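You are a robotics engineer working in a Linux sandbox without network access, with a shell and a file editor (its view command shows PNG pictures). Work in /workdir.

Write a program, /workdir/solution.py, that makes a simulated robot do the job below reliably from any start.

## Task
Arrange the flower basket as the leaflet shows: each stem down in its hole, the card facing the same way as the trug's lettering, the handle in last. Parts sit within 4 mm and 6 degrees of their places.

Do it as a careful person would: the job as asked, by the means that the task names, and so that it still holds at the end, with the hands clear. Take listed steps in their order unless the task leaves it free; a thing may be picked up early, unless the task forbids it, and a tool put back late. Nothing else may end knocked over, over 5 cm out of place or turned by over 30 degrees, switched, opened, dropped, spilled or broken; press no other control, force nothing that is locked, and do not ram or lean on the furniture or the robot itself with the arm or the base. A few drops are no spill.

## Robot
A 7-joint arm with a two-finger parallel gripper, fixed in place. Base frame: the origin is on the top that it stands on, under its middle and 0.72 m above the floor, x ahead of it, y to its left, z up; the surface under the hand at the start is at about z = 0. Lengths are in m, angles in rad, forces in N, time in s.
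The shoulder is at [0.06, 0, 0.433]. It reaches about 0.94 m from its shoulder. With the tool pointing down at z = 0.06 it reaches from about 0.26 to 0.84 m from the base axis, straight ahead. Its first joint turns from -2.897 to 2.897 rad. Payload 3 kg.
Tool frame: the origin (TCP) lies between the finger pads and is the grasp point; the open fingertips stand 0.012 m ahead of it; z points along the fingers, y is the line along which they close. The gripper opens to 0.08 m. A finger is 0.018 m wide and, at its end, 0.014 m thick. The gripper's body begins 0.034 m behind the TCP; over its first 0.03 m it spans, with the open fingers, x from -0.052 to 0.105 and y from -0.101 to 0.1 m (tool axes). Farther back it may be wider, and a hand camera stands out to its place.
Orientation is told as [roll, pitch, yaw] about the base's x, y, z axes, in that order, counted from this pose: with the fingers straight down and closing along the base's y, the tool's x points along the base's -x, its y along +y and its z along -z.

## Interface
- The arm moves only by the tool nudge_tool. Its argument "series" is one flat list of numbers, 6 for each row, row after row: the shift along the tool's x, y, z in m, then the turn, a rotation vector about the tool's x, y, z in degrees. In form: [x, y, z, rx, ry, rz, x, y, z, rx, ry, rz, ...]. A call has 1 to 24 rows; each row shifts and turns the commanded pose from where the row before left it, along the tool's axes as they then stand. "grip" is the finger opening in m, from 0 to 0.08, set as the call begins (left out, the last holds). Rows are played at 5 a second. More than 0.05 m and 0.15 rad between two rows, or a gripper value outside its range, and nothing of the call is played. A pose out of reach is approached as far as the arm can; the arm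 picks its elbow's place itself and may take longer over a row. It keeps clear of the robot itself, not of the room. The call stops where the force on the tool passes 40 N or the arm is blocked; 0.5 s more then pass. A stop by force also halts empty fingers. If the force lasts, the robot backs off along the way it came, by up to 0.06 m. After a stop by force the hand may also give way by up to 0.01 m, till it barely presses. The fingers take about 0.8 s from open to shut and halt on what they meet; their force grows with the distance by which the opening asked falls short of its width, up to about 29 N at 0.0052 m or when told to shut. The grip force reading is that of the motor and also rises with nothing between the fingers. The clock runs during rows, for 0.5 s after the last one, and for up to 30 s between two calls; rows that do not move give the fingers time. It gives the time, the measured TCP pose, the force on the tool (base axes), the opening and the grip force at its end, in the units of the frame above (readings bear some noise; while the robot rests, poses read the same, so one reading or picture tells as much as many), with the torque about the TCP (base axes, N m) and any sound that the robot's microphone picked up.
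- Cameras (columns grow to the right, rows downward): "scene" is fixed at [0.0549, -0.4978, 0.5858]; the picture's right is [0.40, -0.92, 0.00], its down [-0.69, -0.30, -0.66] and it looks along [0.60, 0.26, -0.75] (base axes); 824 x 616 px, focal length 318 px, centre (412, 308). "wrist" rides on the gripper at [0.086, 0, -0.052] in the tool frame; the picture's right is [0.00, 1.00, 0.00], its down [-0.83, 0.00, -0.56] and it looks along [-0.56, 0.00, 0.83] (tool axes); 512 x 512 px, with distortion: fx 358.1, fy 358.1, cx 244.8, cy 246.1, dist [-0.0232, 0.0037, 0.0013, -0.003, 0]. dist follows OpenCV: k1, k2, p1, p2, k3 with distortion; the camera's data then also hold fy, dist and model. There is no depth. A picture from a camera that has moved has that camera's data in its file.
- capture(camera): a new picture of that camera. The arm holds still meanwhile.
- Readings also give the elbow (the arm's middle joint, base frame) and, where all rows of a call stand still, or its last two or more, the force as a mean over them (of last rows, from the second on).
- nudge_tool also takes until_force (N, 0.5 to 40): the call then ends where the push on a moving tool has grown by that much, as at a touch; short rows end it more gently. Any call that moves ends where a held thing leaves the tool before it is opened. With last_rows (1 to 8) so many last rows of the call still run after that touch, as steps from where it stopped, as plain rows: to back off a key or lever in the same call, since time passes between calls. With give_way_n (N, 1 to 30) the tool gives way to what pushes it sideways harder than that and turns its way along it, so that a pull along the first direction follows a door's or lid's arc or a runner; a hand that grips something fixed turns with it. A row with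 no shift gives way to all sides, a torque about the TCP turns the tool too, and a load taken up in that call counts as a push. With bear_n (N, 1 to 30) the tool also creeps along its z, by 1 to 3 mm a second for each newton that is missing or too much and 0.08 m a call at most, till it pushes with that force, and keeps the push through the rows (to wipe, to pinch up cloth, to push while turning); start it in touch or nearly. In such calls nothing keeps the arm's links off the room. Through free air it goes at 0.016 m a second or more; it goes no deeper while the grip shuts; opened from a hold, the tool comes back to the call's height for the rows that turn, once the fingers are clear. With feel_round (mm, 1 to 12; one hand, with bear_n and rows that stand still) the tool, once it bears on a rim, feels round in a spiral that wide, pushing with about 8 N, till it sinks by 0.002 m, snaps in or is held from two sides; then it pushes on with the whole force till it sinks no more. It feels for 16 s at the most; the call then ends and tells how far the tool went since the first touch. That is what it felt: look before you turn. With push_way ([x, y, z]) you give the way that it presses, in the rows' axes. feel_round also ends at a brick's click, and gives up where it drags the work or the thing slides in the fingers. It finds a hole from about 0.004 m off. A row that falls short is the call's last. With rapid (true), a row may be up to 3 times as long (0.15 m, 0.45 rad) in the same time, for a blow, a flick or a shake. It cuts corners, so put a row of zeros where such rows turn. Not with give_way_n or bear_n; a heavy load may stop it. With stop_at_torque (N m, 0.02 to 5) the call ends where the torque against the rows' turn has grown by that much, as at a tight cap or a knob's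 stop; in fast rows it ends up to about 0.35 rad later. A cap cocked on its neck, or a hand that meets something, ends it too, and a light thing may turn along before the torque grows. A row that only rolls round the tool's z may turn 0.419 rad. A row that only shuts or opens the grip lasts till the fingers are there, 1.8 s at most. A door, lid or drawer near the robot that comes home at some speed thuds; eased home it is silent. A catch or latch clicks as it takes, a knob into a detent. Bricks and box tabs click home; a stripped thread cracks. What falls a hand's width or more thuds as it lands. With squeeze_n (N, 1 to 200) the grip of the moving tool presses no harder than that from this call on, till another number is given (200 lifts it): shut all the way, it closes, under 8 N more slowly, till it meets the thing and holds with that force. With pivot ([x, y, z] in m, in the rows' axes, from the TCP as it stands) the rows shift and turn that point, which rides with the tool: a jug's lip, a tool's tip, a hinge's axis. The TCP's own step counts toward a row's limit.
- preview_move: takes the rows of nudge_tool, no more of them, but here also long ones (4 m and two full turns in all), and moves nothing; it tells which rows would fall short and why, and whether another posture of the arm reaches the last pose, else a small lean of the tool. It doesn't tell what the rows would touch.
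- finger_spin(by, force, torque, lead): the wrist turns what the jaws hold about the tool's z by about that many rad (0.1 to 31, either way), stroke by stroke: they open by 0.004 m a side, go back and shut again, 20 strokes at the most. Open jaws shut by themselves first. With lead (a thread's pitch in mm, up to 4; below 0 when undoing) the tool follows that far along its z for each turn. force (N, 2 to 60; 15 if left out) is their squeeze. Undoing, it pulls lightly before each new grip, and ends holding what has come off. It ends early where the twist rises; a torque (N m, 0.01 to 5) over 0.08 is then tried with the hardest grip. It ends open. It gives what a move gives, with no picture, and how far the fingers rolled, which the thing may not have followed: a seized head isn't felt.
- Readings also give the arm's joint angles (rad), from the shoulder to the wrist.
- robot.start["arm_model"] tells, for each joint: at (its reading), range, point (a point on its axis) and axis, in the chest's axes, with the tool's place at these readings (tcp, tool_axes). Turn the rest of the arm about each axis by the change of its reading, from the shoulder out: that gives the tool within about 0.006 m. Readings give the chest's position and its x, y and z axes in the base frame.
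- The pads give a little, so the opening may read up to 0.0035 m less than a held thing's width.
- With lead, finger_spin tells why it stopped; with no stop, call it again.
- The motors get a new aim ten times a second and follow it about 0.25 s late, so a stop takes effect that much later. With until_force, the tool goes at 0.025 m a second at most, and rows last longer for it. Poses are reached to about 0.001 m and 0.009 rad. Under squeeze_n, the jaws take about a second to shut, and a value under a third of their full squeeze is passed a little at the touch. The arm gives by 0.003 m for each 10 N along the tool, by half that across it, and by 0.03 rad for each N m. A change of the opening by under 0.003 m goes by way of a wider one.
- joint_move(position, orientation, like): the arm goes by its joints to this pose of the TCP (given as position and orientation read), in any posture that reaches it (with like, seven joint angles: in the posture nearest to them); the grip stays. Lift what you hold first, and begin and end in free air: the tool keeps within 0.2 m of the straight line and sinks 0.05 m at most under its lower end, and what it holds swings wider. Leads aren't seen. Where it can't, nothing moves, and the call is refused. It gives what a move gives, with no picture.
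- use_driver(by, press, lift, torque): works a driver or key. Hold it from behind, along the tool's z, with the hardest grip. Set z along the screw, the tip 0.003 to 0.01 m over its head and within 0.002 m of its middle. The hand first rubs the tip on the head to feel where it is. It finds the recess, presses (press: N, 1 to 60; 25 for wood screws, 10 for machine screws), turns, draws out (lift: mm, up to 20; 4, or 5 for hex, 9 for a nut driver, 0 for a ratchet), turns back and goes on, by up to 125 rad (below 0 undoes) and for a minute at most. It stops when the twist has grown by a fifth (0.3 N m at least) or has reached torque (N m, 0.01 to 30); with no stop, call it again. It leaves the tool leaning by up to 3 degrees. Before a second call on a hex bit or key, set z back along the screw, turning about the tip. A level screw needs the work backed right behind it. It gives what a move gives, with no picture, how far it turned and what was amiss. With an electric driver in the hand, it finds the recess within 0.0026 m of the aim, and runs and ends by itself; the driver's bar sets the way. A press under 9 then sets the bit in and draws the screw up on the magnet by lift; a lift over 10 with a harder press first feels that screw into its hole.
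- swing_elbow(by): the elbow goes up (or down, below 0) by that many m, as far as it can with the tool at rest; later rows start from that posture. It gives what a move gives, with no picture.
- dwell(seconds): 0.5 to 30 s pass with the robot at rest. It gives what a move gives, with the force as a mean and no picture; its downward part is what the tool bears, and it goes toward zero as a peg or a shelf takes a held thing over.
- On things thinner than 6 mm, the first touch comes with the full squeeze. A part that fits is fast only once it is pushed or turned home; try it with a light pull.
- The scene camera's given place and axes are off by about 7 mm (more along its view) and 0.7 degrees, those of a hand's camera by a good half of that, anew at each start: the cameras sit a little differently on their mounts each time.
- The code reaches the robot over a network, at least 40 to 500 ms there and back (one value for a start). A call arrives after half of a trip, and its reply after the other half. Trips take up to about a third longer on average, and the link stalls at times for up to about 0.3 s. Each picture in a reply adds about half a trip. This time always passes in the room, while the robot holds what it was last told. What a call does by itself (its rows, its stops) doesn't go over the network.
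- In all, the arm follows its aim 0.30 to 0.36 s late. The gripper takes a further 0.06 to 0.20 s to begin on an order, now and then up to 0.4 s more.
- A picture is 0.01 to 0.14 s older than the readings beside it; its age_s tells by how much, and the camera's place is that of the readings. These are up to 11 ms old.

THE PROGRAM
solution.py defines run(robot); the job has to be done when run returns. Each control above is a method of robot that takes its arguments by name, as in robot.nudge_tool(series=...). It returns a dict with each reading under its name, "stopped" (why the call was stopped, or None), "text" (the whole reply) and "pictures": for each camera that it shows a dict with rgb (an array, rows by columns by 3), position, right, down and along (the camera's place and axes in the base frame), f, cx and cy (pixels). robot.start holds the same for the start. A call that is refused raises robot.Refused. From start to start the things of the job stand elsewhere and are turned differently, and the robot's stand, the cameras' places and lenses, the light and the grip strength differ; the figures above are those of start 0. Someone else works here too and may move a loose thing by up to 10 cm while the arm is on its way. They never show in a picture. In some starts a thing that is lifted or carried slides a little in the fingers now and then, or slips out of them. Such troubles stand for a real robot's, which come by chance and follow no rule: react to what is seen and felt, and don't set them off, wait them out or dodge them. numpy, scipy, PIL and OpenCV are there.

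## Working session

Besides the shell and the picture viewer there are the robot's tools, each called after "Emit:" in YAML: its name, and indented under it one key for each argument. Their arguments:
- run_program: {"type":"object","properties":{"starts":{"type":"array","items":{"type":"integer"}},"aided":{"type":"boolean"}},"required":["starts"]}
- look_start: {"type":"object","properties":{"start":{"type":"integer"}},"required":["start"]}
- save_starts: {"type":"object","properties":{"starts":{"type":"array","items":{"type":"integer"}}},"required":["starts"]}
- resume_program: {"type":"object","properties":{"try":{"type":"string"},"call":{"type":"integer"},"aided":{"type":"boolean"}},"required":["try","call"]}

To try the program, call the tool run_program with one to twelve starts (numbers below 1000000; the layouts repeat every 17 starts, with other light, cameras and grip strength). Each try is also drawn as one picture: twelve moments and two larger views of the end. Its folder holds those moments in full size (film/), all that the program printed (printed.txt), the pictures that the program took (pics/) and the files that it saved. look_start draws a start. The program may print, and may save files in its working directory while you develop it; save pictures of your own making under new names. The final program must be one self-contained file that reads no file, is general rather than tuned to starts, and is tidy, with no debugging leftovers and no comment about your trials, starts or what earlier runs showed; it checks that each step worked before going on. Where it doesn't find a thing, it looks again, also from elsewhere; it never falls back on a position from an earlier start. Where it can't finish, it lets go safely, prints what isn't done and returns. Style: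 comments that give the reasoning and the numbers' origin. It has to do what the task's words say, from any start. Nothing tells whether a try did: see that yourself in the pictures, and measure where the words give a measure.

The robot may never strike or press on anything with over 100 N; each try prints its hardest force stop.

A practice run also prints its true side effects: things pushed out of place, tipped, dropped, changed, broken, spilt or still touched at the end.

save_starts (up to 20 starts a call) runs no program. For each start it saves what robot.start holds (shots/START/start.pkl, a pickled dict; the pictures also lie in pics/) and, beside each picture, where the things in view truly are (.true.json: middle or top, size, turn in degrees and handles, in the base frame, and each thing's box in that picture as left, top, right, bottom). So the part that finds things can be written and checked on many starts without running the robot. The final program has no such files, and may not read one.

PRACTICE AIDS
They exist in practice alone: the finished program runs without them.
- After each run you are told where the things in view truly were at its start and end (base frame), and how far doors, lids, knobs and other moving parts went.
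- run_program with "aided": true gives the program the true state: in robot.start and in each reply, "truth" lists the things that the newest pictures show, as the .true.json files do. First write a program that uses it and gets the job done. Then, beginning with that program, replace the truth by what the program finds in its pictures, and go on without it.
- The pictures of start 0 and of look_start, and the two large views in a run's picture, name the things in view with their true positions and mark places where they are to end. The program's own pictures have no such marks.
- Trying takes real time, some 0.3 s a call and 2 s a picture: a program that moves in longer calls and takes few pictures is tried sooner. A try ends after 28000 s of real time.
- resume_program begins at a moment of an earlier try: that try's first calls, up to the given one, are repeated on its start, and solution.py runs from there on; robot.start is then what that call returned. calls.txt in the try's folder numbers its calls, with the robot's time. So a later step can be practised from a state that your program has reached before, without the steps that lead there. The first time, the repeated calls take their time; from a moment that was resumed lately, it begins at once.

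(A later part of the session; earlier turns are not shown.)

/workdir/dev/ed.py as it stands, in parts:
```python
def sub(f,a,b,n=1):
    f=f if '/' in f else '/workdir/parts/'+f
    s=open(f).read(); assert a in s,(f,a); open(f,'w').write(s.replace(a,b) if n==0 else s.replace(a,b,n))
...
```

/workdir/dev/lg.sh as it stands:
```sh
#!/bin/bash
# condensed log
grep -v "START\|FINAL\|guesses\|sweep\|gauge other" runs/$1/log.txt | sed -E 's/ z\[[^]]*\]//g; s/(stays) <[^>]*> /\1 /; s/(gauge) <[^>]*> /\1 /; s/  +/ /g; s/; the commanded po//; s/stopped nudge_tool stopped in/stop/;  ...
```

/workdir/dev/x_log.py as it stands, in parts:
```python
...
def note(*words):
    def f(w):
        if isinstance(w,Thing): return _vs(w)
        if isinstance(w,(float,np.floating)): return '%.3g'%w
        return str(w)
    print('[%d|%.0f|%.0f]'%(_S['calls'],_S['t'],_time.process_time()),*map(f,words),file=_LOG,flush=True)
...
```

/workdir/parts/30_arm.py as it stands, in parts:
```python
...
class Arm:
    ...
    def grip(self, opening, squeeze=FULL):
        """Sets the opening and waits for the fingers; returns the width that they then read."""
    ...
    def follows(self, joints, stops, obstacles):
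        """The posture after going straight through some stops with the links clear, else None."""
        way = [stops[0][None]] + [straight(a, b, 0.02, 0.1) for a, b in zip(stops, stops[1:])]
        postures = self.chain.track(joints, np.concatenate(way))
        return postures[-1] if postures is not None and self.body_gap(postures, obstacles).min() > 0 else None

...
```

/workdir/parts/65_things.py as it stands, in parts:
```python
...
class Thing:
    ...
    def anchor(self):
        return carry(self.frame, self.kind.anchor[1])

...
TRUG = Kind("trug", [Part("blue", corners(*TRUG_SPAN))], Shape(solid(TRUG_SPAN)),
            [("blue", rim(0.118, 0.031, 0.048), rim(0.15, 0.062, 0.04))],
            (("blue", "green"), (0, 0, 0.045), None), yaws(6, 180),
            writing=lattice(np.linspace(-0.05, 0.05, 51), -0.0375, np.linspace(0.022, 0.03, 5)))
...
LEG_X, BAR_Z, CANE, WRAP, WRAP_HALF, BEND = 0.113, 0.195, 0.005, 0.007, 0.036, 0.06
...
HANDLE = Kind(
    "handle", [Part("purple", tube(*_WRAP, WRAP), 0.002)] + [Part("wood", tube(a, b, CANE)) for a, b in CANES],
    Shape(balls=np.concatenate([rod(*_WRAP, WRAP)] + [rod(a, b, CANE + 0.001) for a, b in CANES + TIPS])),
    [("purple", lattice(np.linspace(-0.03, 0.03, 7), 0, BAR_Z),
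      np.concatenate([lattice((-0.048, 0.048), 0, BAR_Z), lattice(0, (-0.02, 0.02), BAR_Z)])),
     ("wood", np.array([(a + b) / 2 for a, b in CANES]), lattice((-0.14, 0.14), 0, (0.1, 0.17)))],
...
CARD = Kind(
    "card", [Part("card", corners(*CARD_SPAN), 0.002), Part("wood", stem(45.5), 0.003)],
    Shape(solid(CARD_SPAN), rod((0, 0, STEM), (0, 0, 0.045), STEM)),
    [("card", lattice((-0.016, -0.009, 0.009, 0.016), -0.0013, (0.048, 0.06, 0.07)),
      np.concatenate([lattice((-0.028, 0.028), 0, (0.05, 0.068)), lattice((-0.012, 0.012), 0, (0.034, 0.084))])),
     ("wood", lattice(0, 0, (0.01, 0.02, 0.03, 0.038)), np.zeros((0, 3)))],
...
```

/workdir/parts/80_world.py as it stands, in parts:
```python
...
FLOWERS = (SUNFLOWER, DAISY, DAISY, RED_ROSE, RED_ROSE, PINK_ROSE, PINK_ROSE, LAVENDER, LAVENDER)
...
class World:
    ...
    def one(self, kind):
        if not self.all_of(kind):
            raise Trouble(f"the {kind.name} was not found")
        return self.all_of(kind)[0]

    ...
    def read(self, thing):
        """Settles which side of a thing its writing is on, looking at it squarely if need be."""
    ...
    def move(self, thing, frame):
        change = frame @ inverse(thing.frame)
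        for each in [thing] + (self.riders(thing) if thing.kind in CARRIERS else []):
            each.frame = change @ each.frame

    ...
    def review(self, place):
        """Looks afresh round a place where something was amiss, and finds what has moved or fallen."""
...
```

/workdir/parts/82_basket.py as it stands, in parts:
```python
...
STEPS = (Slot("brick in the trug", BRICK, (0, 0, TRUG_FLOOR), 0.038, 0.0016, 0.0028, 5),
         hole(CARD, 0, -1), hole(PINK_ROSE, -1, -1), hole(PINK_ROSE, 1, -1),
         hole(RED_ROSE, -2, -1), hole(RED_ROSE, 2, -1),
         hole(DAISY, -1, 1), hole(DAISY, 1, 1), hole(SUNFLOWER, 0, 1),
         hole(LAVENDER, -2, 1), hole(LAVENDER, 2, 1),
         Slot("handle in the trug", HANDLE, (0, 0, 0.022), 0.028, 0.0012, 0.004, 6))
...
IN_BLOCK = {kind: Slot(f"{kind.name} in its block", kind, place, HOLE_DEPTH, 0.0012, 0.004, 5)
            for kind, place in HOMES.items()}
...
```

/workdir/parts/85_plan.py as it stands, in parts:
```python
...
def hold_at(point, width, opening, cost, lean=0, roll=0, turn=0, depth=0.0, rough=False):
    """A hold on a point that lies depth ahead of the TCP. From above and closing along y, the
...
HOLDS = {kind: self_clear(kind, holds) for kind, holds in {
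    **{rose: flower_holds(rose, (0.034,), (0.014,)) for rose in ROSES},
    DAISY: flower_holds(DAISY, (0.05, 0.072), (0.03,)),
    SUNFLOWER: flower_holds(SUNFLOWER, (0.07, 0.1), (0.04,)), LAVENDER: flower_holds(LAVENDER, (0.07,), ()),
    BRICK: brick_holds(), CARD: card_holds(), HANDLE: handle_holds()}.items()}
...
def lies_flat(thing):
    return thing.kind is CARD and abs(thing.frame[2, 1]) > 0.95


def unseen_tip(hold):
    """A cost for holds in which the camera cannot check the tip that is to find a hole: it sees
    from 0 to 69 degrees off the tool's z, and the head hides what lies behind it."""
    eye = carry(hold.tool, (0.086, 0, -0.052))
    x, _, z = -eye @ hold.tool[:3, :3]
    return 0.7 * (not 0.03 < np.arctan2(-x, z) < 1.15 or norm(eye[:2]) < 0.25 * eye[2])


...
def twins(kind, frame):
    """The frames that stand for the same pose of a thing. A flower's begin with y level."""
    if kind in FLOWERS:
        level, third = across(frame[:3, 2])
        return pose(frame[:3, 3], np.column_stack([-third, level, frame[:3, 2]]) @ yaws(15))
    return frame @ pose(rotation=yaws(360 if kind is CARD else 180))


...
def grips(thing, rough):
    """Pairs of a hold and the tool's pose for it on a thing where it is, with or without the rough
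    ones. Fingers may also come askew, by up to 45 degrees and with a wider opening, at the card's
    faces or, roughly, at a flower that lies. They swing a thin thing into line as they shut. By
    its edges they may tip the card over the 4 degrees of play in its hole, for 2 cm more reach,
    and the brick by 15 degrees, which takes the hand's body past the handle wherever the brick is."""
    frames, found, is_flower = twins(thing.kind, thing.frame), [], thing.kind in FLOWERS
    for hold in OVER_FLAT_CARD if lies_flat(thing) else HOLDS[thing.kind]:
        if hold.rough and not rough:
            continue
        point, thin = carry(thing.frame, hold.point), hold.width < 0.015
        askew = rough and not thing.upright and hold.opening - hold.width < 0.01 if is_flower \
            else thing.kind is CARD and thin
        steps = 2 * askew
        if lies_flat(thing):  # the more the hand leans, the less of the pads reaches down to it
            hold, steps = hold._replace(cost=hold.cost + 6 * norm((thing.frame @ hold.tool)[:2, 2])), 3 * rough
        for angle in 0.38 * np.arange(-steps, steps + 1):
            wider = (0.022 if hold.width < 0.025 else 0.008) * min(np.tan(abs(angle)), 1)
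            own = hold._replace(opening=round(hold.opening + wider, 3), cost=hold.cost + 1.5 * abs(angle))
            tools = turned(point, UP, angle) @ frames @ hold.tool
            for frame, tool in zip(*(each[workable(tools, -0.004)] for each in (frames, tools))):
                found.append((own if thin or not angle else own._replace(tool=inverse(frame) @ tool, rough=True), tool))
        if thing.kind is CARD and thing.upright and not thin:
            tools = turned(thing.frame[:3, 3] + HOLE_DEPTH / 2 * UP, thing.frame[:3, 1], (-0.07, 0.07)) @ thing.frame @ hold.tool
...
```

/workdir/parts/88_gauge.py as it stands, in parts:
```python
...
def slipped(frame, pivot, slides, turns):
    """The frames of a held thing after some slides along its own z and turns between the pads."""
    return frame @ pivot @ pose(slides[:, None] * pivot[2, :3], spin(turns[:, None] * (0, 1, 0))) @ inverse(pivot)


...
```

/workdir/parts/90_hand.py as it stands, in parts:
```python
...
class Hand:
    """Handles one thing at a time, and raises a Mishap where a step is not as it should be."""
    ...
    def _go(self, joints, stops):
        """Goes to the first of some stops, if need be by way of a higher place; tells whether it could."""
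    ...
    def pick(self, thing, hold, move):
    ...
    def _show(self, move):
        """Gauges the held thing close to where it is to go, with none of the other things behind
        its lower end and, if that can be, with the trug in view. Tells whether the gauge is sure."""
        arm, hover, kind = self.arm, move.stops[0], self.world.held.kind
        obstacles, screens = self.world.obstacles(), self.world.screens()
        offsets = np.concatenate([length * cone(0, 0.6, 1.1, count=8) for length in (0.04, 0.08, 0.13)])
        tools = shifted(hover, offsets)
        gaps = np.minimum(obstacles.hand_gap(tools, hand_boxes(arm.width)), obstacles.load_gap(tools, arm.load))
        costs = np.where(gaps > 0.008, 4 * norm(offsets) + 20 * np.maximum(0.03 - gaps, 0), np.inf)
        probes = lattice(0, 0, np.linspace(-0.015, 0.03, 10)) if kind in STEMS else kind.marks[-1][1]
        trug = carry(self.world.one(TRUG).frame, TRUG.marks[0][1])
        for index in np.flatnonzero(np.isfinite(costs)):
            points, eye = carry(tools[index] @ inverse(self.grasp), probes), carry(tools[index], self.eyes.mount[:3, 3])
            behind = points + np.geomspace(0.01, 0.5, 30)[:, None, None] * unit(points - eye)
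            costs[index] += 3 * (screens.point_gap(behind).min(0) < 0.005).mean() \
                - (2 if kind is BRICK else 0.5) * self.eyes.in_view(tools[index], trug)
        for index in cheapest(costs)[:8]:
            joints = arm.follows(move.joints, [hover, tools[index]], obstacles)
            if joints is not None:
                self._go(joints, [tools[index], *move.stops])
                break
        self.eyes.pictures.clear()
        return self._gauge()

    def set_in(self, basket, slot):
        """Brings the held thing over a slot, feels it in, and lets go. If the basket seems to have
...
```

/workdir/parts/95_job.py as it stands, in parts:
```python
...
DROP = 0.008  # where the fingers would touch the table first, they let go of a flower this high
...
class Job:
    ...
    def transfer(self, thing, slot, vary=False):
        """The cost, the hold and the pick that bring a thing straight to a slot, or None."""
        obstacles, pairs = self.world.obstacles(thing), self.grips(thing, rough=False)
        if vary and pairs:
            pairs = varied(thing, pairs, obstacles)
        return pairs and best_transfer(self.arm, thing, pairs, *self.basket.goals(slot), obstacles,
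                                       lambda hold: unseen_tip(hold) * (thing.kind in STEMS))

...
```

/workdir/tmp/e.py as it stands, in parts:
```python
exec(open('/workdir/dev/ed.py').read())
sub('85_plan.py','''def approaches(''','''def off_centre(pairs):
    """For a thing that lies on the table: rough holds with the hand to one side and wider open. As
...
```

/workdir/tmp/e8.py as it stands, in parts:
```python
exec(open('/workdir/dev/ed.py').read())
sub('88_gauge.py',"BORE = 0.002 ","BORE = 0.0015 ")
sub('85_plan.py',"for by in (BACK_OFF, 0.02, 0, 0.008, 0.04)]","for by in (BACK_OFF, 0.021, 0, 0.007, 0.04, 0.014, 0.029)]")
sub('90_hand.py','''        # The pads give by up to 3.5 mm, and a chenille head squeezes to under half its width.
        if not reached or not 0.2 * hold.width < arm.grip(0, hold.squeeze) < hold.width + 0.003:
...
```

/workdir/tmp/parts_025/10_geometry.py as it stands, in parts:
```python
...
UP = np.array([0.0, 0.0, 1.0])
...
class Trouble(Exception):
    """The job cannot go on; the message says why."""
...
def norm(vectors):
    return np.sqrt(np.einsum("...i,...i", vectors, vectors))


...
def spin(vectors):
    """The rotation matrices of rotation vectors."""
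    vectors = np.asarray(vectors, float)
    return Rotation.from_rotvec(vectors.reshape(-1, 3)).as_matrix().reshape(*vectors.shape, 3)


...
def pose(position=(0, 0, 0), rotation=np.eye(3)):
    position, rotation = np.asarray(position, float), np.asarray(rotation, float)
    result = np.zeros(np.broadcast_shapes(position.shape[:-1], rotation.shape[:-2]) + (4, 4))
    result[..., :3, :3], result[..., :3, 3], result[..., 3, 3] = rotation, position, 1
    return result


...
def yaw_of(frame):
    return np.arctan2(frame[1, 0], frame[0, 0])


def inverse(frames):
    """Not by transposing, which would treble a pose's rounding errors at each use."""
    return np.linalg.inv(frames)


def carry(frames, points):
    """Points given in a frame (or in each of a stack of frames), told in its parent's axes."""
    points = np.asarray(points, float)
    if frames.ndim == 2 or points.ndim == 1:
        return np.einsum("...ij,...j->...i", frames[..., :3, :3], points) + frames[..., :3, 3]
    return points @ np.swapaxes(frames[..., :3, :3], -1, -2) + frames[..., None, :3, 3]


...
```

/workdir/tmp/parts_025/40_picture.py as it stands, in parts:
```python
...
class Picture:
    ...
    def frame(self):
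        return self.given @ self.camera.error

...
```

View /workdir/tmp/a.png

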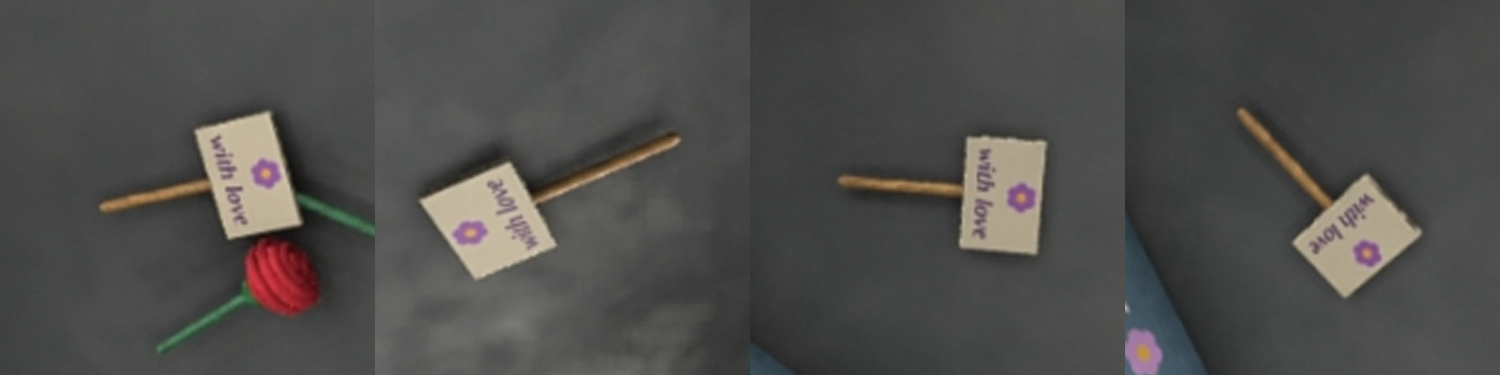

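```bash
cd /workdir; export OMP_NUM_THREADS=1; python3 - <<'E'
exec(open('/workdir/dev/ed.py').read())
sub('85_plan.py','''def unseen_tip(hold):''','''def laid_flat(card):
    """The frame of a card that lies flat; pictures tell its slant badly. Face up, it rests on its
    top edge and on the end of its pick, 0.1 rad aslant."""
    slant = -np.pi / 2 - 0.1 if card.frame[2, 1] < 0 else np.pi / 2
    return pose(card.anchor, spin(yaw_of(card.frame) * UP) @ spin((slant, 0, 0))) @ inverse(pose(CARD.anchor[1]))


def unseen_tip(hold):''')
sub('85_plan.py','''    frames, found, is_flower = twins(thing.kind, thing.frame), [], thing.kind in FLOWERS
''','''    found, is_flower = [], thing.kind in FLOWERS
    frames = twins(thing.kind, laid_flat(thing) if lies_flat(thing) else thing.frame)
''')
sub('85_plan.py','norm((thing.frame @ hold.tool)[:2, 2])','norm((frames[0] @ hold.tool)[:2, 2])')
sub('88_gauge.py','''pose(slides[:, None] * pivot[2, :3], spin''','''pose(slides[:, None] * pivot[2, :3] * (1, 0, 1), spin''')
sub('90_hand.py','''                self._go(joints, [tools[index], *move.stops])
''','''                self._go(joints, [tools[index]] + move.stops * (arm.follows(joints, [tools[index], *move.stops], obstacles) is not None))
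''')
E
grep -n "def yaw_of" -A3 parts/10_geometry.py
cat > dev/x_exp.py <<'E'

_build=Job.build
def _build2(self):
    w,arm,hand=self.world,self.arm,self.hand; rng=np.random.default_rng(int(1e6*abs(arm.tool[0,3]))%1000)
    Job.save_hemmed_in=lambda s:None
    _gr=gauge_rigid; globals()['gauge_rigid']=lambda th,*a:(th.frame,True)
    keep=HOLDS[HANDLE]
    for rolls,lean in (((0,),-33),((45,-45),-33),((45,-45),-15),((45,-45),0)):
        HOLDS[HANDLE]=[hold_at((0,0,BAR_Z),2*WRAP,0.04,0,lean,r) for r in rolls]
        try:
            th=w.one(HANDLE); plan=self.transfer(th,STEPS[-1]); note('EXP handle',rolls,lean,plan and plan[0])
            if plan:
                hand.pick(th,*plan[1:]); hand.set_in(self.basket,IN_BLOCK[HANDLE])
        except Mishap as m:
            note('MISHAP',m)
            for p in m.places: w.review(p)
            break
    HOLDS[HANDLE]=keep; globals()['gauge_rigid']=_gr
    _adv=Job.advance
    def adv(s,slot):
        if STEPS.index(slot)>1: raise Trouble('exp end')
        return _adv(s,slot)
    Job.advance=adv
    _sh=Hand._show; todo=[0]
    def sh(s,move):
        r=_sh(s,move)
        if todo[0] and w.held.kind is CARD:
            if rng.random()<0.4: s._go(move.joints,move.stops)
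            todo[0]=0; note('EXP DROP',carry(inverse(w.one(TRUG).frame),arm.tool[:3,3])); arm.grip(0.06); arm.grip(0); s.keep()
        return r
    Hand._show=sh
    todo[0]=1
    try: _build(self)
    except Trouble as t: note('EXP RESULT',t); print(t)
Job.build=_build2
E
dev/mk.sh dev/x_log.py dev/x_cache.py dev/x_run.py dev/x_exp.py
```

```text
74:def yaw_of(frame):
75-    return np.arctan2(frame[1, 0], frame[0, 0])
76-
77-
3003 solution.py
```

Emit:
run_program:
  starts: [0,1,2,3,4,5,8,11,13,83]
  aided: true

```text
start 0: the program ran to its end; ended at 180 s after 110 calls; force stops 0; side effects: none; picture: runs/027_start0/film.png
truly, at the start (base frame, m): blue wooden trug middle [0.238, -0.425, 0.025], turned 6.0 degrees; green foam brick middle [0.205, -0.728, 0.037], turned -72.0 degrees; red chenille rose middle [0.465, -0.087, 0.01], turned -11.0 degrees; red chenille rose middle [0.356, -0.046, 0.023], turned 171.0 degrees; pink chenille rose middle [0.152, -0.256, 0.009], turned -171.0 degrees; pink chenille rose middle [0.431, -0.47, 0.015], turned -39.0 degrees; white chenille daisy middle [0.218, -0.119, 0.02], turned -5.0 degrees; white chenille daisy middle [0.415, -0.268, 0.012], turned -25.0 degrees; chenille lavender sprig middle [0.383, -0.094, 0.081], turned -90.0 degrees; chenille lavender sprig middle [0.382, -0.195, 0.081], turned -90.0 degrees; chenille sunflower middle [0.401, 0.038, 0.015], turned -99.0 degrees; greeting card pick middle [0.279, -0.703, 0.045], turned -72.0 degrees; cane handle middle [0.324, -0.688, 0.109], turned -72.0 degrees; basket leaflet middle [0.568, -0.34, 0.133], turned -90.0 degrees
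truly, at the end (base frame, m): blue wooden trug middle [0.238, -0.425, 0.025], turned 6.0 degrees; green foam brick middle [0.238, -0.425, 0.041], turned -174.0 degrees; red chenille rose middle [0.465, -0.087, 0.01], turned -11.0 degrees; red chenille rose middle [0.356, -0.046, 0.023], turned 171.0 degrees; pink chenille rose middle [0.152, -0.256, 0.009], turned -171.0 degrees; pink chenille rose middle [0.431, -0.47, 0.015], turned -39.0 degrees; white chenille daisy middle [0.218, -0.119, 0.02], turned -5.0 degrees; white chenille daisy middle [0.415, -0.268, 0.012], turned -25.0 degrees; chenille lavender sprig middle [0.383, -0.094, 0.081], turned -90.0 degrees; chenille lavender sprig middle [0.382, -0.195, 0.081], turned -90.0 degrees; chenille sunflower middle [0.401, 0.038, 0.015], turned -99.0 degrees; greeting card pick middle [0.24, -0.442, 0.079], turned 6.0 degrees; cane handle middle [0.324, -0.688, 0.109], turned -72.0 degrees; basket leaflet middle [0.568, -0.34, 0.133], turned -90.0 degrees; handle board middle [0.257, -0.71, 0.018], turned -72.0 degrees
Trying again: the card slipped out.
exp end
undone 10 cpu 14 calls 110

start 1: the program ran to its end; ended at 539 s after 236 calls; force stops 0; side effects: none; picture: runs/027_start1/film.png
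truly, at the start (base frame, m): blue wooden trug middle [0.363, 0.003, 0.025], turned -51.0 degrees; green foam brick middle [0.619, -0.2, 0.037], turned 107.0 degrees; red chenille rose middle [0.196, 0.021, 0.015], turned -34.0 degrees; red chenille rose middle [0.317, 0.316, 0.01], turned 13.0 degrees; pink chenille rose middle [0.301, -0.043, 0.015], turned 89.0 degrees; pink chenille rose middle [0.206, 0.442, 0.015], turned -111.0 degrees; white chenille daisy middle [0.39, 0.206, 0.012], turned -170.0 degrees; white chenille daisy middle [0.203, 0.114, 0.016], turned -50.0 degrees; chenille lavender sprig middle [0.196, 0.346, 0.081], turned -45.0 degrees; chenille lavender sprig middle [0.266, 0.273, 0.081], turned -45.0 degrees; chenille sunflower middle [0.124, 0.398, 0.019], turned -156.0 degrees; greeting card pick middle [0.688, -0.155, 0.045], turned -74.0 degrees; cane handle middle [0.733, -0.142, 0.109], turned -74.0 degrees; flower board middle [0.179, 0.257, 0.017], turned -45.0 degrees; basket leaflet middle [0.5, 0.302, 0.133], turned -45.0 degrees
truly, at the end (base frame, m): blue wooden trug middle [0.363, 0.003, 0.025], turned -51.0 degrees; green foam brick middle [0.361, 0.002, 0.041], turned 129.0 degrees; red chenille rose middle [0.196, 0.021, 0.015], turned -34.0 degrees; red chenille rose middle [0.317, 0.316, 0.01], turned 13.0 degrees; pink chenille rose middle [0.297, -0.06, 0.009], turned 123.0 degrees; pink chenille rose middle [0.206, 0.442, 0.015], turned -111.0 degrees; white chenille daisy middle [0.39, 0.206, 0.012], turned -170.0 degrees; white chenille daisy middle [0.203, 0.114, 0.016], turned -50.0 degrees; chenille lavender sprig middle [0.196, 0.346, 0.081], turned -45.0 degrees; chenille lavender sprig middle [0.266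, 0.273, 0.081], turned -45.0 degrees; chenille sunflower middle [0.124, 0.398, 0.019], turned -156.0 degrees; greeting card pick middle [0.347, -0.009, 0.079], turned -51.0 degrees; cane handle middle [0.732, -0.142, 0.109], turned -74.0 degrees; basket leaflet middle [0.5, 0.302, 0.133], turned -45.0 degrees; handle board middle [0.665, -0.162, 0.018], turned -74.0 degrees; flower board middle [0.179, 0.257, 0.017], turned -45.0 degrees
Trying again: there is no room to set the brick down as it is held.
Trying again: the card slipped out.
exp end
undone 10 cpu 46 calls 236

start 2: the program ran to its end; ended at 184 s after 105 calls; force stops 0; side effects: none; picture: runs/027_start2/film.png
truly, at the start (base frame, m): blue wooden trug middle [0.33, 0.143, 0.025], turned -87.0 degrees; green foam brick middle [0.263, -0.148, 0.037], turned -94.0 degrees; red chenille rose middle [0.431, 0.48, 0.015], turned 149.0 degrees; red chenille rose middle [0.43, 0.172, 0.015], turned -48.0 degrees; pink chenille rose middle [0.315, 0.683, 0.036], turned 37.0 degrees; pink chenille rose middle [0.437, 0.382, 0.015], turned -174.0 degrees; white chenille daisy middle [0.283, 0.649, 0.011], turned 178.0 degrees; white chenille daisy middle [0.193, 0.16, 0.012], turned 171.0 degrees; chenille lavender sprig middle [0.378, 0.499, 0.081], turned -92.0 degrees; chenille lavender sprig middle [0.374, 0.398, 0.081], turned -92.0 degrees; chenille sunflower middle [0.398, 0.567, 0.019], turned 123.0 degrees; greeting card pick middle [0.341, -0.154, 0.045], turned -94.0 degrees; cane handle middle [0.388, -0.157, 0.109], turned -94.0 degrees; handle board middle [0.318, -0.152, 0.018], turned -94.0 degrees; basket leaflet middle [0.568, 0.26, 0.133], turned -90.0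 degrees
truly, at the end (base frame, m): blue wooden trug middle [0.33, 0.143, 0.025], turned -87.0 degrees; green foam brick middle [0.583, -0.108, 0.029], turned -96.0 degrees; red chenille rose middle [0.431, 0.48, 0.015], turned 149.0 degrees; red chenille rose middle [0.43, 0.172, 0.015], turned -48.0 degrees; pink chenille rose middle [0.315, 0.683, 0.036], turned 37.0 degrees; pink chenille rose middle [0.437, 0.382, 0.015], turned -174.0 degrees; white chenille daisy middle [0.283, 0.649, 0.011], turned 178.0 degrees; white chenille daisy middle [0.193, 0.16, 0.012], turned 171.0 degrees; chenille lavender sprig middle [0.378, 0.499, 0.081], turned -92.0 degrees; chenille lavender sprig middle [0.374, 0.398, 0.081], turned -92.0 degrees; chenille sunflower middle [0.398, 0.567, 0.019], turned 123.0 degrees; greeting card pick middle [0.341, -0.154, 0.045], turned -94.0 degrees; cane handle middle [0.385, -0.157, 0.109], turned -94.0 degrees; handle board middle [0.318, -0.152, 0.018], turned -94.0 degrees
Trying again: the brick slipped out.
Trying again: the brick is out of the hand's reach.
Trying again: the brick is out of the hand's reach.
Trying again: the brick is out of the hand's reach.
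Trying again: the brick is out of the hand's reach.
Trying again: the brick is out of the hand's reach.
Trying again: the brick is out of the hand's reach.
Trying again: the brick is out of the hand's reach.
Trying again: the brick is out of the hand's reach.
Trying again: the brick is out of the hand's reach.
a step failed too often
undone 12 cpu 29 calls 105

start 3: the program ran to its end; ended at 487 s after 207 calls; force stops 0; side effects: none; picture: runs/027_start3/film.png
truly, at the start (base frame, m): blue wooden trug middle [0.225, 0.383, 0.025], turned 1.0 degrees; green foam brick middle [0.281, -0.063, 0.037], turned 115.0 degrees; red chenille rose middle [0.254, 0.49, 0.015], turned 53.0 degrees; red chenille rose middle [0.141, 0.818, 0.015], turned 175.0 degrees; pink chenille rose middle [0.394, 0.478, 0.015], turned 128.0 degrees; pink chenille rose middle [0.194, 0.711, 0.023], turned 66.0 degrees; white chenille daisy middle [0.168, 0.474, 0.012], turned -136.0 degrees; white chenille daisy middle [0.175, 0.292, 0.017], turned 15.0 degrees; chenille lavender sprig middle [0.388, 0.707, 0.081], turned -91.0 degrees; chenille lavender sprig middle [0.384, 0.606, 0.081], turned -91.0 degrees; chenille sunflower middle [0.205, 0.573, 0.019], turned -25.0 degrees; greeting card pick middle [0.329, 0.019, 0.045], turned -71.0 degrees; cane handle middle [0.373, 0.034, 0.109], turned -71.0 degrees
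truly, at the end (base frame, m): blue wooden trug middle [0.225, 0.383, 0.025], turned 1.0 degrees; green foam brick middle [0.226, 0.383, 0.041], turned 2.0 degrees; red chenille rose middle [0.018, 0.551, 0.015], turned -89.0 degrees; red chenille rose middle [0.141, 0.818, 0.015], turned 175.0 degrees; pink chenille rose middle [0.063, 0.619, 0.015], turned 124.0 degrees; pink chenille rose middle [0.194, 0.711, 0.023], turned 66.0 degrees; white chenille daisy middle [0.034, 0.473, 0.011], turned -61.0 degrees; white chenille daisy middle [0.031, 0.705, 0.011], turned -88.0 degrees; chenille lavender sprig middle [0.388, 0.707, 0.081], turned -91.0 degrees; chenille lavender sprig middle [0.384, 0.606, 0.081], turned -91.0 degrees; chenille sunflower middle [0.205, 0.573, 0.019], turned -25.0 degrees; greeting card pick middle [0.308, 0.284, 0.003], turned -105.0 degrees; cane handle middle [0.374, 0.033, 0.109], turned -71.0 degrees
Trying again: the card slipped out.
Trying again: the card is out of the hand's reach.
Trying again: the card is out of the hand's reach.
Trying again: the card is out of the hand's reach.
Trying again: the card is out of the hand's reach.
Trying again: the card is out of the hand's reach.
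a step failed too often
undone 11 cpu 40 calls 207

start 4: the program ran to its end; ended at 641 s after 341 calls; force stops 0; side effects: none; picture: runs/027_start4/film.png
truly, at the start (base frame, m): blue wooden trug middle [0.554, -0.09, 0.025], turned -54.0 degrees; green foam brick middle [0.703, -0.426, 0.037], turned -29.0 degrees; red chenille rose middle [0.308, -0.069, 0.015], turned -68.0 degrees; red chenille rose middle [0.47, 0.124, 0.015], turned 155.0 degrees; pink chenille rose middle [0.222, -0.002, 0.01], turned 55.0 degrees; pink chenille rose middle [0.538, 0.081, 0.015], turned -144.0 degrees; white chenille daisy middle [0.327, 0.086, 0.02], turned -125.0 degrees; white chenille daisy middle [0.376, 0.254, 0.012], turned -172.0 degrees; chenille lavender sprig middle [0.337, 0.204, 0.081], turned -45.0 degrees; chenille lavender sprig middle [0.408, 0.132, 0.081], turned -45.0 degrees; chenille sunflower middle [0.372, -0.167, 0.015], turned 102.0 degrees; greeting card pick middle [0.74, -0.357, 0.045], turned -29.0 degrees; cane handle middle [0.763, -0.316, 0.109], turned -29.0 degrees; basket leaflet middle [0.642, 0.161, 0.133], turned -45.0 degrees; flower board middle [0.32, 0.115, 0.017], turned -45.0 degrees
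truly, at the end (base frame, m): blue wooden trug middle [0.554, -0.09, 0.025], turned -54.0 degrees; green foam brick middle [0.554, -0.089, 0.041], turned -54.0 degrees; red chenille rose middle [0.308, -0.069, 0.015], turned -68.0 degrees; red chenille rose middle [0.47, 0.124, 0.015], turned 155.0 degrees; pink chenille rose middle [0.222, -0.002, 0.01], turned 55.0 degrees; pink chenille rose middle [0.538, 0.081, 0.015], turned -144.0 degrees; white chenille daisy middle [0.327, 0.086, 0.02], turned -125.0 degrees; white chenille daisy middle [0.376, 0.254, 0.012], turned -172.0 degrees; chenille lavender sprig middle [0.337, 0.204, 0.081], turned -45.0 degrees; chenille lavender sprig middle [0.408, 0.132, 0.081], turned -45.0 degrees; chenille sunflower middle [0.372, -0.167, 0.015], turned 102.0 degrees; greeting card pick middle [0.539, -0.099, 0.079], turned -54.0 degrees; cane handle middle [0.763, -0.316, 0.109], turned -29.0 degrees; basket leaflet middle [0.642, 0.161, 0.133], turned -45.0 degrees
Trying again: the card slipped out.
Trying again: no card was found.
Trying again: no card was found.
no card can be found
undone 11 cpu 51 calls 341

start 5: the program ran to its end; ended at 265 s after 131 calls; force stops 0; side effects: none; picture: runs/027_start5/film.png
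truly, at the start (base frame, m): blue wooden trug middle [0.12, 0.366, 0.025], turned 175.0 degrees; green foam brick middle [0.279, 0.043, 0.037], turned -71.0 degrees; red chenille rose middle [0.259, 0.546, 0.023], turned -180.0 degrees; red chenille rose middle [0.195, 0.286, 0.015], turned 40.0 degrees; pink chenille rose middle [0.352, 0.458, 0.015], turned 44.0 degrees; pink chenille rose middle [0.322, 0.282, 0.015], turned -68.0 degrees; white chenille daisy middle [0.198, 0.711, 0.015], turned -148.0 degrees; white chenille daisy middle [0.167, 0.594, 0.016], turned -113.0 degrees; chenille lavender sprig middle [0.377, 0.657, 0.081], turned -98.0 degrees; chenille lavender sprig middle [0.362, 0.557, 0.081], turned -98.0 degrees; chenille sunflower middle [0.416, 0.743, 0.019], turned -82.0 degrees; greeting card pick middle [0.353, 0.068, 0.045], turned -71.0 degrees; cane handle middle [0.397, 0.084, 0.109], turned -71.0 degrees; handle board middle [0.331, 0.061, 0.018], turned -71.0 degrees; basket leaflet middle [0.565, 0.473, 0.133], turned -87.0 degrees
truly, at the end (base frame, m): blue wooden trug middle [0.12, 0.366, 0.025], turned 175.0 degrees; green foam brick middle [0.12, 0.367, 0.041], turned -5.0 degrees; red chenille rose middle [0.259, 0.546, 0.023], turned -180.0 degrees; red chenille rose middle [0.195, 0.286, 0.015], turned 40.0 degrees; pink chenille rose middle [0.352, 0.458, 0.015], turned 44.0 degrees; pink chenille rose middle [0.322, 0.282, 0.015], turned -68.0 degrees; white chenille daisy middle [0.198, 0.711, 0.015], turned -148.0 degrees; white chenille daisy middle [0.167, 0.594, 0.016], turned -113.0 degrees; chenille lavender sprig middle [0.377, 0.657, 0.081], turned -98.0 degrees; chenille lavender sprig middle [0.362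, 0.557, 0.081], turned -98.0 degrees; chenille sunflower middle [0.416, 0.743, 0.019], turned -82.0 degrees; greeting card pick middle [0.121, 0.384, 0.079], turned 174.0 degrees; cane handle middle [0.394, 0.082, 0.109], turned -71.0 degrees; flower board middle [0.296, 0.616, 0.017], turned -98.0 degrees; basket leaflet middle [0.565, 0.473, 0.133], turned -87.0 degrees
Trying again: the card slipped out.
exp end
undone 10 cpu 23 calls 131

start 8: the program ran to its end; ended at 371 s after 192 calls; force stops 0; side effects: none; picture: runs/027_start8/film.png
truly, at the start (base frame, m): blue wooden trug middle [0.355, 0.256, 0.025], turned -83.0 degrees; green foam brick middle [0.349, -0.098, 0.037], turned 92.0 degrees; red chenille rose middle [0.148, 0.636, 0.015], turned -1.0 degrees; red chenille rose middle [0.36, 0.73, 0.015], turned 119.0 degrees; pink chenille rose middle [0.214, 0.717, 0.015], turned -129.0 degrees; pink chenille rose middle [0.201, 0.388, 0.015], turned 102.0 degrees; white chenille daisy middle [0.35, 0.583, 0.06], turned 6.0 degrees; white chenille daisy middle [0.225, 0.314, 0.012], turned 160.0 degrees; chenille lavender sprig middle [0.385, 0.607, 0.08], turned -90.0 degrees; chenille lavender sprig middle [0.382, 0.505, 0.081], turned -90.0 degrees; chenille sunflower middle [0.417, 0.436, 0.03], turned -90.0 degrees; greeting card pick middle [0.425, -0.085, 0.045], turned -102.0 degrees; cane handle middle [0.471, -0.095, 0.109], turned -102.0 degrees; basket leaflet middle [0.573, 0.35, 0.133], turned -91.0 degrees; flower board middle [0.308, 0.555, 0.017], turned -90.0 degrees
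truly, at the end (base frame, m): blue wooden trug middle [0.355, 0.256, 0.025], turned -83.0 degrees; green foam brick middle [0.354, 0.256, 0.041], turned 97.0 degrees; red chenille rose middle [0.148, 0.636, 0.015], turned -1.0 degrees; red chenille rose middle [0.36, 0.73, 0.015], turned 119.0 degrees; pink chenille rose middle [0.214, 0.717, 0.015], turned -129.0 degrees; pink chenille rose middle [0.201, 0.388, 0.015], turned 102.0 degrees; white chenille daisy middle [0.35, 0.583, 0.06], turned 6.0 degrees; white chenille daisy middle [0.225, 0.314, 0.012], turned 160.0 degrees; chenille lavender sprig middle [0.385, 0.607, 0.08], turned -90.0 degrees; chenille lavender sprig middle [0.382, 0.505, 0.081], turned -90.0 degrees; chenille sunflower middle [0.417, 0.436, 0.03], turned -90.0 degrees; greeting card pick middle [0.336, 0.254, 0.079], turned -85.0 degrees; cane handle middle [0.471, -0.095, 0.109], turned -102.0 degrees; basket leaflet middle [0.573, 0.35, 0.133], turned -91.0 degrees; flower board middle [0.308, 0.555, 0.017], turned -90.0 degrees
Trying again: the card slipped out.
Trying again: there is no room to set the card down as it is held.
exp end
undone 10 cpu 32 calls 192

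start 11: the program ran to its end; ended at 950 s after 394 calls; force stops 0; side effects: none; picture: runs/027_start11/film.png
truly, at the start (base frame, m): blue wooden trug middle [0.433, -0.015, 0.025], turned -133.0 degrees; green foam brick middle [0.211, -0.317, 0.037], turned -144.0 degrees; red chenille rose middle [0.779, 0.233, 0.023], turned -112.0 degrees; red chenille rose middle [0.333, 0.081, 0.015], turned -59.0 degrees; pink chenille rose middle [0.783, 0.361, 0.015], turned 134.0 degrees; pink chenille rose middle [0.403, 0.103, 0.015], turned -121.0 degrees; white chenille daisy middle [0.461, 0.16, 0.016], turned 75.0 degrees; white chenille daisy middle [0.593, 0.081, 0.016], turned 144.0 degrees; chenille lavender sprig middle [0.736, 0.199, 0.081], turned -134.0 degrees; chenille lavender sprig middle [0.665, 0.127, 0.081], turned -134.0 degrees; chenille sunflower middle [0.531, -0.062, 0.015], turned 145.0 degrees; greeting card pick middle [0.308, -0.322, 0.045], turned -117.0 degrees; cane handle middle [0.35, -0.344, 0.109], turned -117.0 degrees; flower board middle [0.646, 0.214, 0.017], turned -134.0 degrees
truly, at the end (base frame, m): blue wooden trug middle [0.433, -0.015, 0.025], turned -133.0 degrees; green foam brick middle [0.434, -0.015, 0.041], turned -133.0 degrees; red chenille rose middle [0.779, 0.233, 0.023], turned -112.0 degrees; red chenille rose middle [0.333, 0.081, 0.015], turned -59.0 degrees; pink chenille rose middle [0.783, 0.361, 0.015], turned 134.0 degrees; pink chenille rose middle [0.403, 0.103, 0.015], turned -121.0 degrees; white chenille daisy middle [0.461, 0.16, 0.016], turned 75.0 degrees; white chenille daisy middle [0.593, 0.081, 0.016], turned 144.0 degrees; chenille lavender sprig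 middle [0.736, 0.199, 0.081], turned -134.0 degrees; chenille lavender sprig middle [0.665, 0.127, 0.081], turned -134.0 degrees; chenille sunflower middle [0.531, -0.062, 0.015], turned 145.0 degrees; greeting card pick middle [0.42, -0.003, 0.079], turned -134.0 degrees; cane handle middle [0.35, -0.344, 0.109], turned -117.0 degrees
Trying again: the card slipped out.
Trying again: no card was found.
Trying again: no card was found.
no card can be found
undone 11 cpu 73 calls 394

start 13: the program ran to its end; ended at 1037 s after 428 calls; force stops 0; side effects: none; picture: runs/027_start13/film.png
truly, at the start (base frame, m): blue wooden trug middle [0.321, 0.183, 0.025], turned -25.0 degrees; green foam brick middle [0.339, -0.156, 0.037], turned -115.0 degrees; red chenille rose middle [0.44, 0.458, 0.015], turned 14.0 degrees; red chenille rose middle [0.19, 0.606, 0.015], turned 118.0 degrees; pink chenille rose middle [0.387, 0.555, 0.023], turned -28.0 degrees; pink chenille rose middle [0.438, 0.352, 0.015], turned -154.0 degrees; white chenille daisy middle [0.276, 0.672, 0.011], turned 106.0 degrees; white chenille daisy middle [0.196, 0.54, 0.016], turned -15.0 degrees; chenille lavender sprig middle [0.383, 0.506, 0.081], turned -90.0 degrees; chenille lavender sprig middle [0.382, 0.405, 0.081], turned -90.0 degrees; chenille sunflower middle [0.153, 0.349, 0.019], turned -118.0 degrees; greeting card pick middle [0.41, -0.189, 0.045], turned -115.0 degrees; cane handle middle [0.452, -0.208, 0.109], turned -115.0 degrees; basket leaflet middle [0.569, 0.271, 0.133], turned -90.0 degrees; flower board middle [0.308, 0.455, 0.017], turned -90.0 degrees
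truly, at the end (base frame, m): blue wooden trug middle [0.321, 0.183, 0.025], turned -25.0 degrees; green foam brick middle [0.32, 0.183, 0.041], turned 155.0 degrees; red chenille rose middle [0.44, 0.458, 0.015], turned 14.0 degrees; red chenille rose middle [0.19, 0.606, 0.015], turned 118.0 degrees; pink chenille rose middle [0.387, 0.555, 0.023], turned -28.0 degrees; pink chenille rose middle [0.438, 0.352, 0.015], turned -154.0 degrees; white chenille daisy middle [0.276, 0.672, 0.011], turned 106.0 degrees; white chenille daisy middle [0.196, 0.54, 0.016], turned -15.0 degrees; chenille lavender sprig middle [0.383, 0.506, 0.081], turned -90.0 degrees; chenille lavender sprig middle [0.382, 0.405, 0.081], turned -90.0 degrees; chenille sunflower middle [0.153, 0.349, 0.019], turned -118.0 degrees; greeting card pick middle [0.334, -0.155, 0.011], turned -68.0 degrees; cane handle middle [0.453, -0.208, 0.109], turned -115.0 degrees
Trying again: the card slipped out.
Trying again: no card was found.
Trying again: no card was found.
no card can be found
undone 11 cpu 195 calls 428

start 83: the program ran to its end; ended at 506 s after 251 calls; force stops 0; side effects: none; picture: runs/027_start83/film.png
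truly, at the start (base frame, m): blue wooden trug middle [0.308, 0.36, 0.025], turned -90.0 degrees; green foam brick middle [0.27, 0.028, 0.037], turned 105.0 degrees; red chenille rose middle [0.171, 0.515, 0.015], turned 95.0 degrees; red chenille rose middle [0.218, 0.721, 0.028], turned 9.0 degrees; pink chenille rose middle [0.38, 0.424, 0.015], turned -19.0 degrees; pink chenille rose middle [0.47, 0.703, 0.01], turned -11.0 degrees; white chenille daisy middle [0.158, 0.622, 0.011], turned 29.0 degrees; white chenille daisy middle [0.235, 0.219, 0.012], turned 179.0 degrees; chenille lavender sprig middle [0.383, 0.706, 0.081], turned -90.0 degrees; chenille lavender sprig middle [0.381, 0.605, 0.081], turned -90.0 degrees; chenille sunflower middle [0.268, 0.75, 0.019], turned -172.0 degrees; greeting card pick middle [0.385, 0.043, 0.045], turned -82.0 degrees; cane handle middle [0.432, 0.049, 0.109], turned -82.0 degrees; basket leaflet middle [0.542, 0.434, 0.133], turned -92.0 degrees; handle board middle [0.363, 0.039, 0.018], turned -82.0 degrees
truly, at the end (base frame, m): blue wooden trug middle [0.308, 0.36, 0.025], turned -90.0 degrees; green foam brick middle [0.307, 0.36, 0.041], turned -90.0 degrees; red chenille rose middle [0.171, 0.515, 0.015], turned 95.0 degrees; red chenille rose middle [0.218, 0.721, 0.028], turned 9.0 degrees; pink chenille rose middle [0.38, 0.424, 0.015], turned -19.0 degrees; white chenille daisy middle [0.158, 0.622, 0.011], turned 29.0 degrees; white chenille daisy middle [0.235, 0.219, 0.012], turned 179.0 degrees; chenille sunflower middle [0.268, 0.75, 0.019], turned -172.0 degrees; greeting card pick middle [0.29, 0.36, 0.079], turned -92.0 degrees; cane handle middle [0.433, 0.049, 0.109], turned -82.0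 degrees; flower board middle [0.308, 0.655, 0.017], turned -90.0 degrees; basket leaflet middle [0.542, 0.434, 0.133], turned -92.0 degrees
Trying again: the card slipped out.
Trying again: there is no room to set the card down as it is held.
exp end
undone 10 cpu 42 calls 251
```

```bash
cd /workdir; ls -d runs/02[67]*; grep -h "EXP handle" runs/027_start*/log.txt | awk '{print $4,$5,$6,$7}' | paste - - - - ; for k in 4 11; do echo == $k; dev/lg.sh 027_start$k 175 | grep -v "rows \[\|went \[\|POSTURE\|follow\|big <\|stays <[^c]" | sed -n '/EXP DROP/,$p' | head -14; done
```

```text
runs/027_start0
runs/027_start1
runs/027_start11
runs/027_start13
runs/027_start2
runs/027_start3
runs/027_start4
runs/027_start5
runs/027_start8
runs/027_start83
(0,) -33 None 	(45, -45) -33 None	(45, -45) -15 0.0799	(45, -45) 0 0.0492
(0,) -33 None 	(45, -45) -33 None	(45, -45) -15 0.204	(45, -45) 0 0.181
(0,) -33 None 	(45, -45) -33 None	(45, -45) -15 0.226	(45, -45) 0 0.324
(0,) -33 None 	(45, -45) -33 None	(45, -45) -15 0.356	(45, -45) 0 0.847
(0,) -33 None 	(45, -45) -33 None	(45, -45) -15 0.311	(45, -45) 0 0.269
(0,) -33 None 	(45, -45) -33 None	(45, -45) -15 0.136	(45, -45) 0 0.0259
(0,) -33 None 	(45, -45) -33 None	(45, -45) -15 0.132	(45, -45) 0 0.0835
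(0,) -33 None 	(45, -45) -33 None	(45, -45) -15 0.0792	(45, -45) 0 0.275
(0,) -33 None 	(45, -45) -33 None	(45, -45) -15 0.434	(45, -45) 0 1.1
(0,) -33 None 	(45, -45) -33 None	(45, -45) -15 0.763	(45, -45) 0 None
== 4
[93|179|10] EXP DROP [-0.0008 -0.0185 0.159 ]
[95|182|10] MISHAP the card slipped out
[108|204|12] settle <card [ 0.74 -0.357 0.045] FALSE? dtilt-3 dyaw25.1> 2 0.14 0.0191 [-0.12 0.1 0.1 ]
[113|214|13] settle <card [0.576 0.163 0.119] FALSE? dtilt90 dyaw69.9> 2 0.216 0.176 [-0.14 -0.05]
[118|223|14] settle <card [0.683 0.034 0.058] FALSE? dtilt23 dyaw9.8> 2 0.173 0.263 [0.01]
[120|227|14] settle <card [ 0.539 -0.098 0.091] err[ 0.5 0.7 11.6] dtilt7 dyaw1.4> 2 0.428 0.392 [0.17 0.15]
[120|227|14] settle <card [0.685 0.029 0.066] FALSE? dtilt19 dyaw-157.5> 2 0.228 0.217 [-0.11 -0.02]
[125|235|15] settle <card [ 0.74 -0.357 0.045] FALSE? dtilt-3 dyaw22.7> 2 0.139 0.0577 [-0.08 0.12 0.13]
[132|246|16] settle <card [0.312 0.123 0.033] FALSE? dtilt0 dyaw99.4> 2 0.519 0.338 [-0.05 0.02 0.13]
[134|248|17] settle <card [0.291 0.076 0.104] FALSE? dtilt61 dyaw-173.3> 2 0.361 0.148 [-0.19 -0.08 -0.11]
[140|262|17] settle <card [0.269 0.04 0.105] FALSE? dtilt44 dyaw97.2> 2 0.1 0.06 [-0.22]
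[140|262|18] settle <card [0.666 0.038 0.061] FALSE? dtilt73 dyaw44.7> 2 0.232 0.117 [-0.1]
[161|304|21] settle <card [ 0.74 -0.357 0.045] FALSE? dtilt-3 dyaw27.1> 2 0.141 0.038 [-0.1 0.11 0.12]
[167|316|22] settle <card [ 0.29 -0.733 0.059] FALSE? dtilt80 dyaw118.6> 2 0.376 0.122 [-0.25 -0.12 -0.1 ]
== 11
[86|216|14] EXP DROP [ 0.0002 -0.0162 0.1609]
[88|219|14] MISHAP the card slipped out
[106|257|17] settle <card [ 0.309 -0.323 0.045] FALSE? dtilt-1 dyaw18.2> 2 0.139 0.153 [-0.06 0.21 0.19]
[115|275|18] settle <card [0.6 0.13 0.028] FALSE? dtilt27 dyaw67.0> 2 0.637 0.333 [-0.02 0.15 0.11]
[120|286|20] settle <card [ 0.675 -0.068 0.081] FALSE? dtilt15 dyaw-39.3> 2 0.356 0.352 [-0.13 0.1 ]
[124|295|20] settle <card [ 0.419 -0.002 0.088] err[-0.6 1.1 9.3] dtilt6 dyaw-178.3> 2 0.124 0.384 [ 0.1 0.01 -0.12]
[134|316|22] settle <card [ 0.308 -0.322 0.045] FALSE? dtilt-3 dyaw16.1> 2 0.139 0.0728 [-0.1 0.14 0.13]
[134|316|22] settle <card [ 0.536 -0.159 0.065] FALSE? dtilt89 dyaw35.3> 2 0.303 0.0765 [-0.13]
[140|330|25] no route [1.676 0.611 0.581 1.939 0.253 1.588 0.939] [ 2.0025 -0.6554 1.1749 2.9269 1.0556 0.7026 1.285 ]
[147|362|29] settle <card [-0.273 0.077 0.087] FALSE? dtilt49 dyaw-89.6> 2 0.148 0.216 [-0.25 -0.05 -0.2 ]
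[147|362|29] settle <card [-0.313 0.132 0.058] FALSE? dtilt4 dyaw-113.0> 2 0.192 0.112 [-0.23 -0.15 -0.2 ]
[190|482|37] settle <card [ 0.309 -0.323 0.045] FALSE? dtilt-1 dyaw16.0> 2 0.139 0.213 [-0.05 0.26 0.24]
[199|503|38] settle <card [0.777 0.533 0.023] FALSE? dtilt38 dyaw75.2> 2 0.499 0.113 [-0.19 -0.09 -0.12]
[202|508|39] settle <card [0.794 0.521 0.01 ] FALSE? dtilt78 dyaw-35.9> 2 0.58 0.116 [-0.13 -0.1 -0.07]
```

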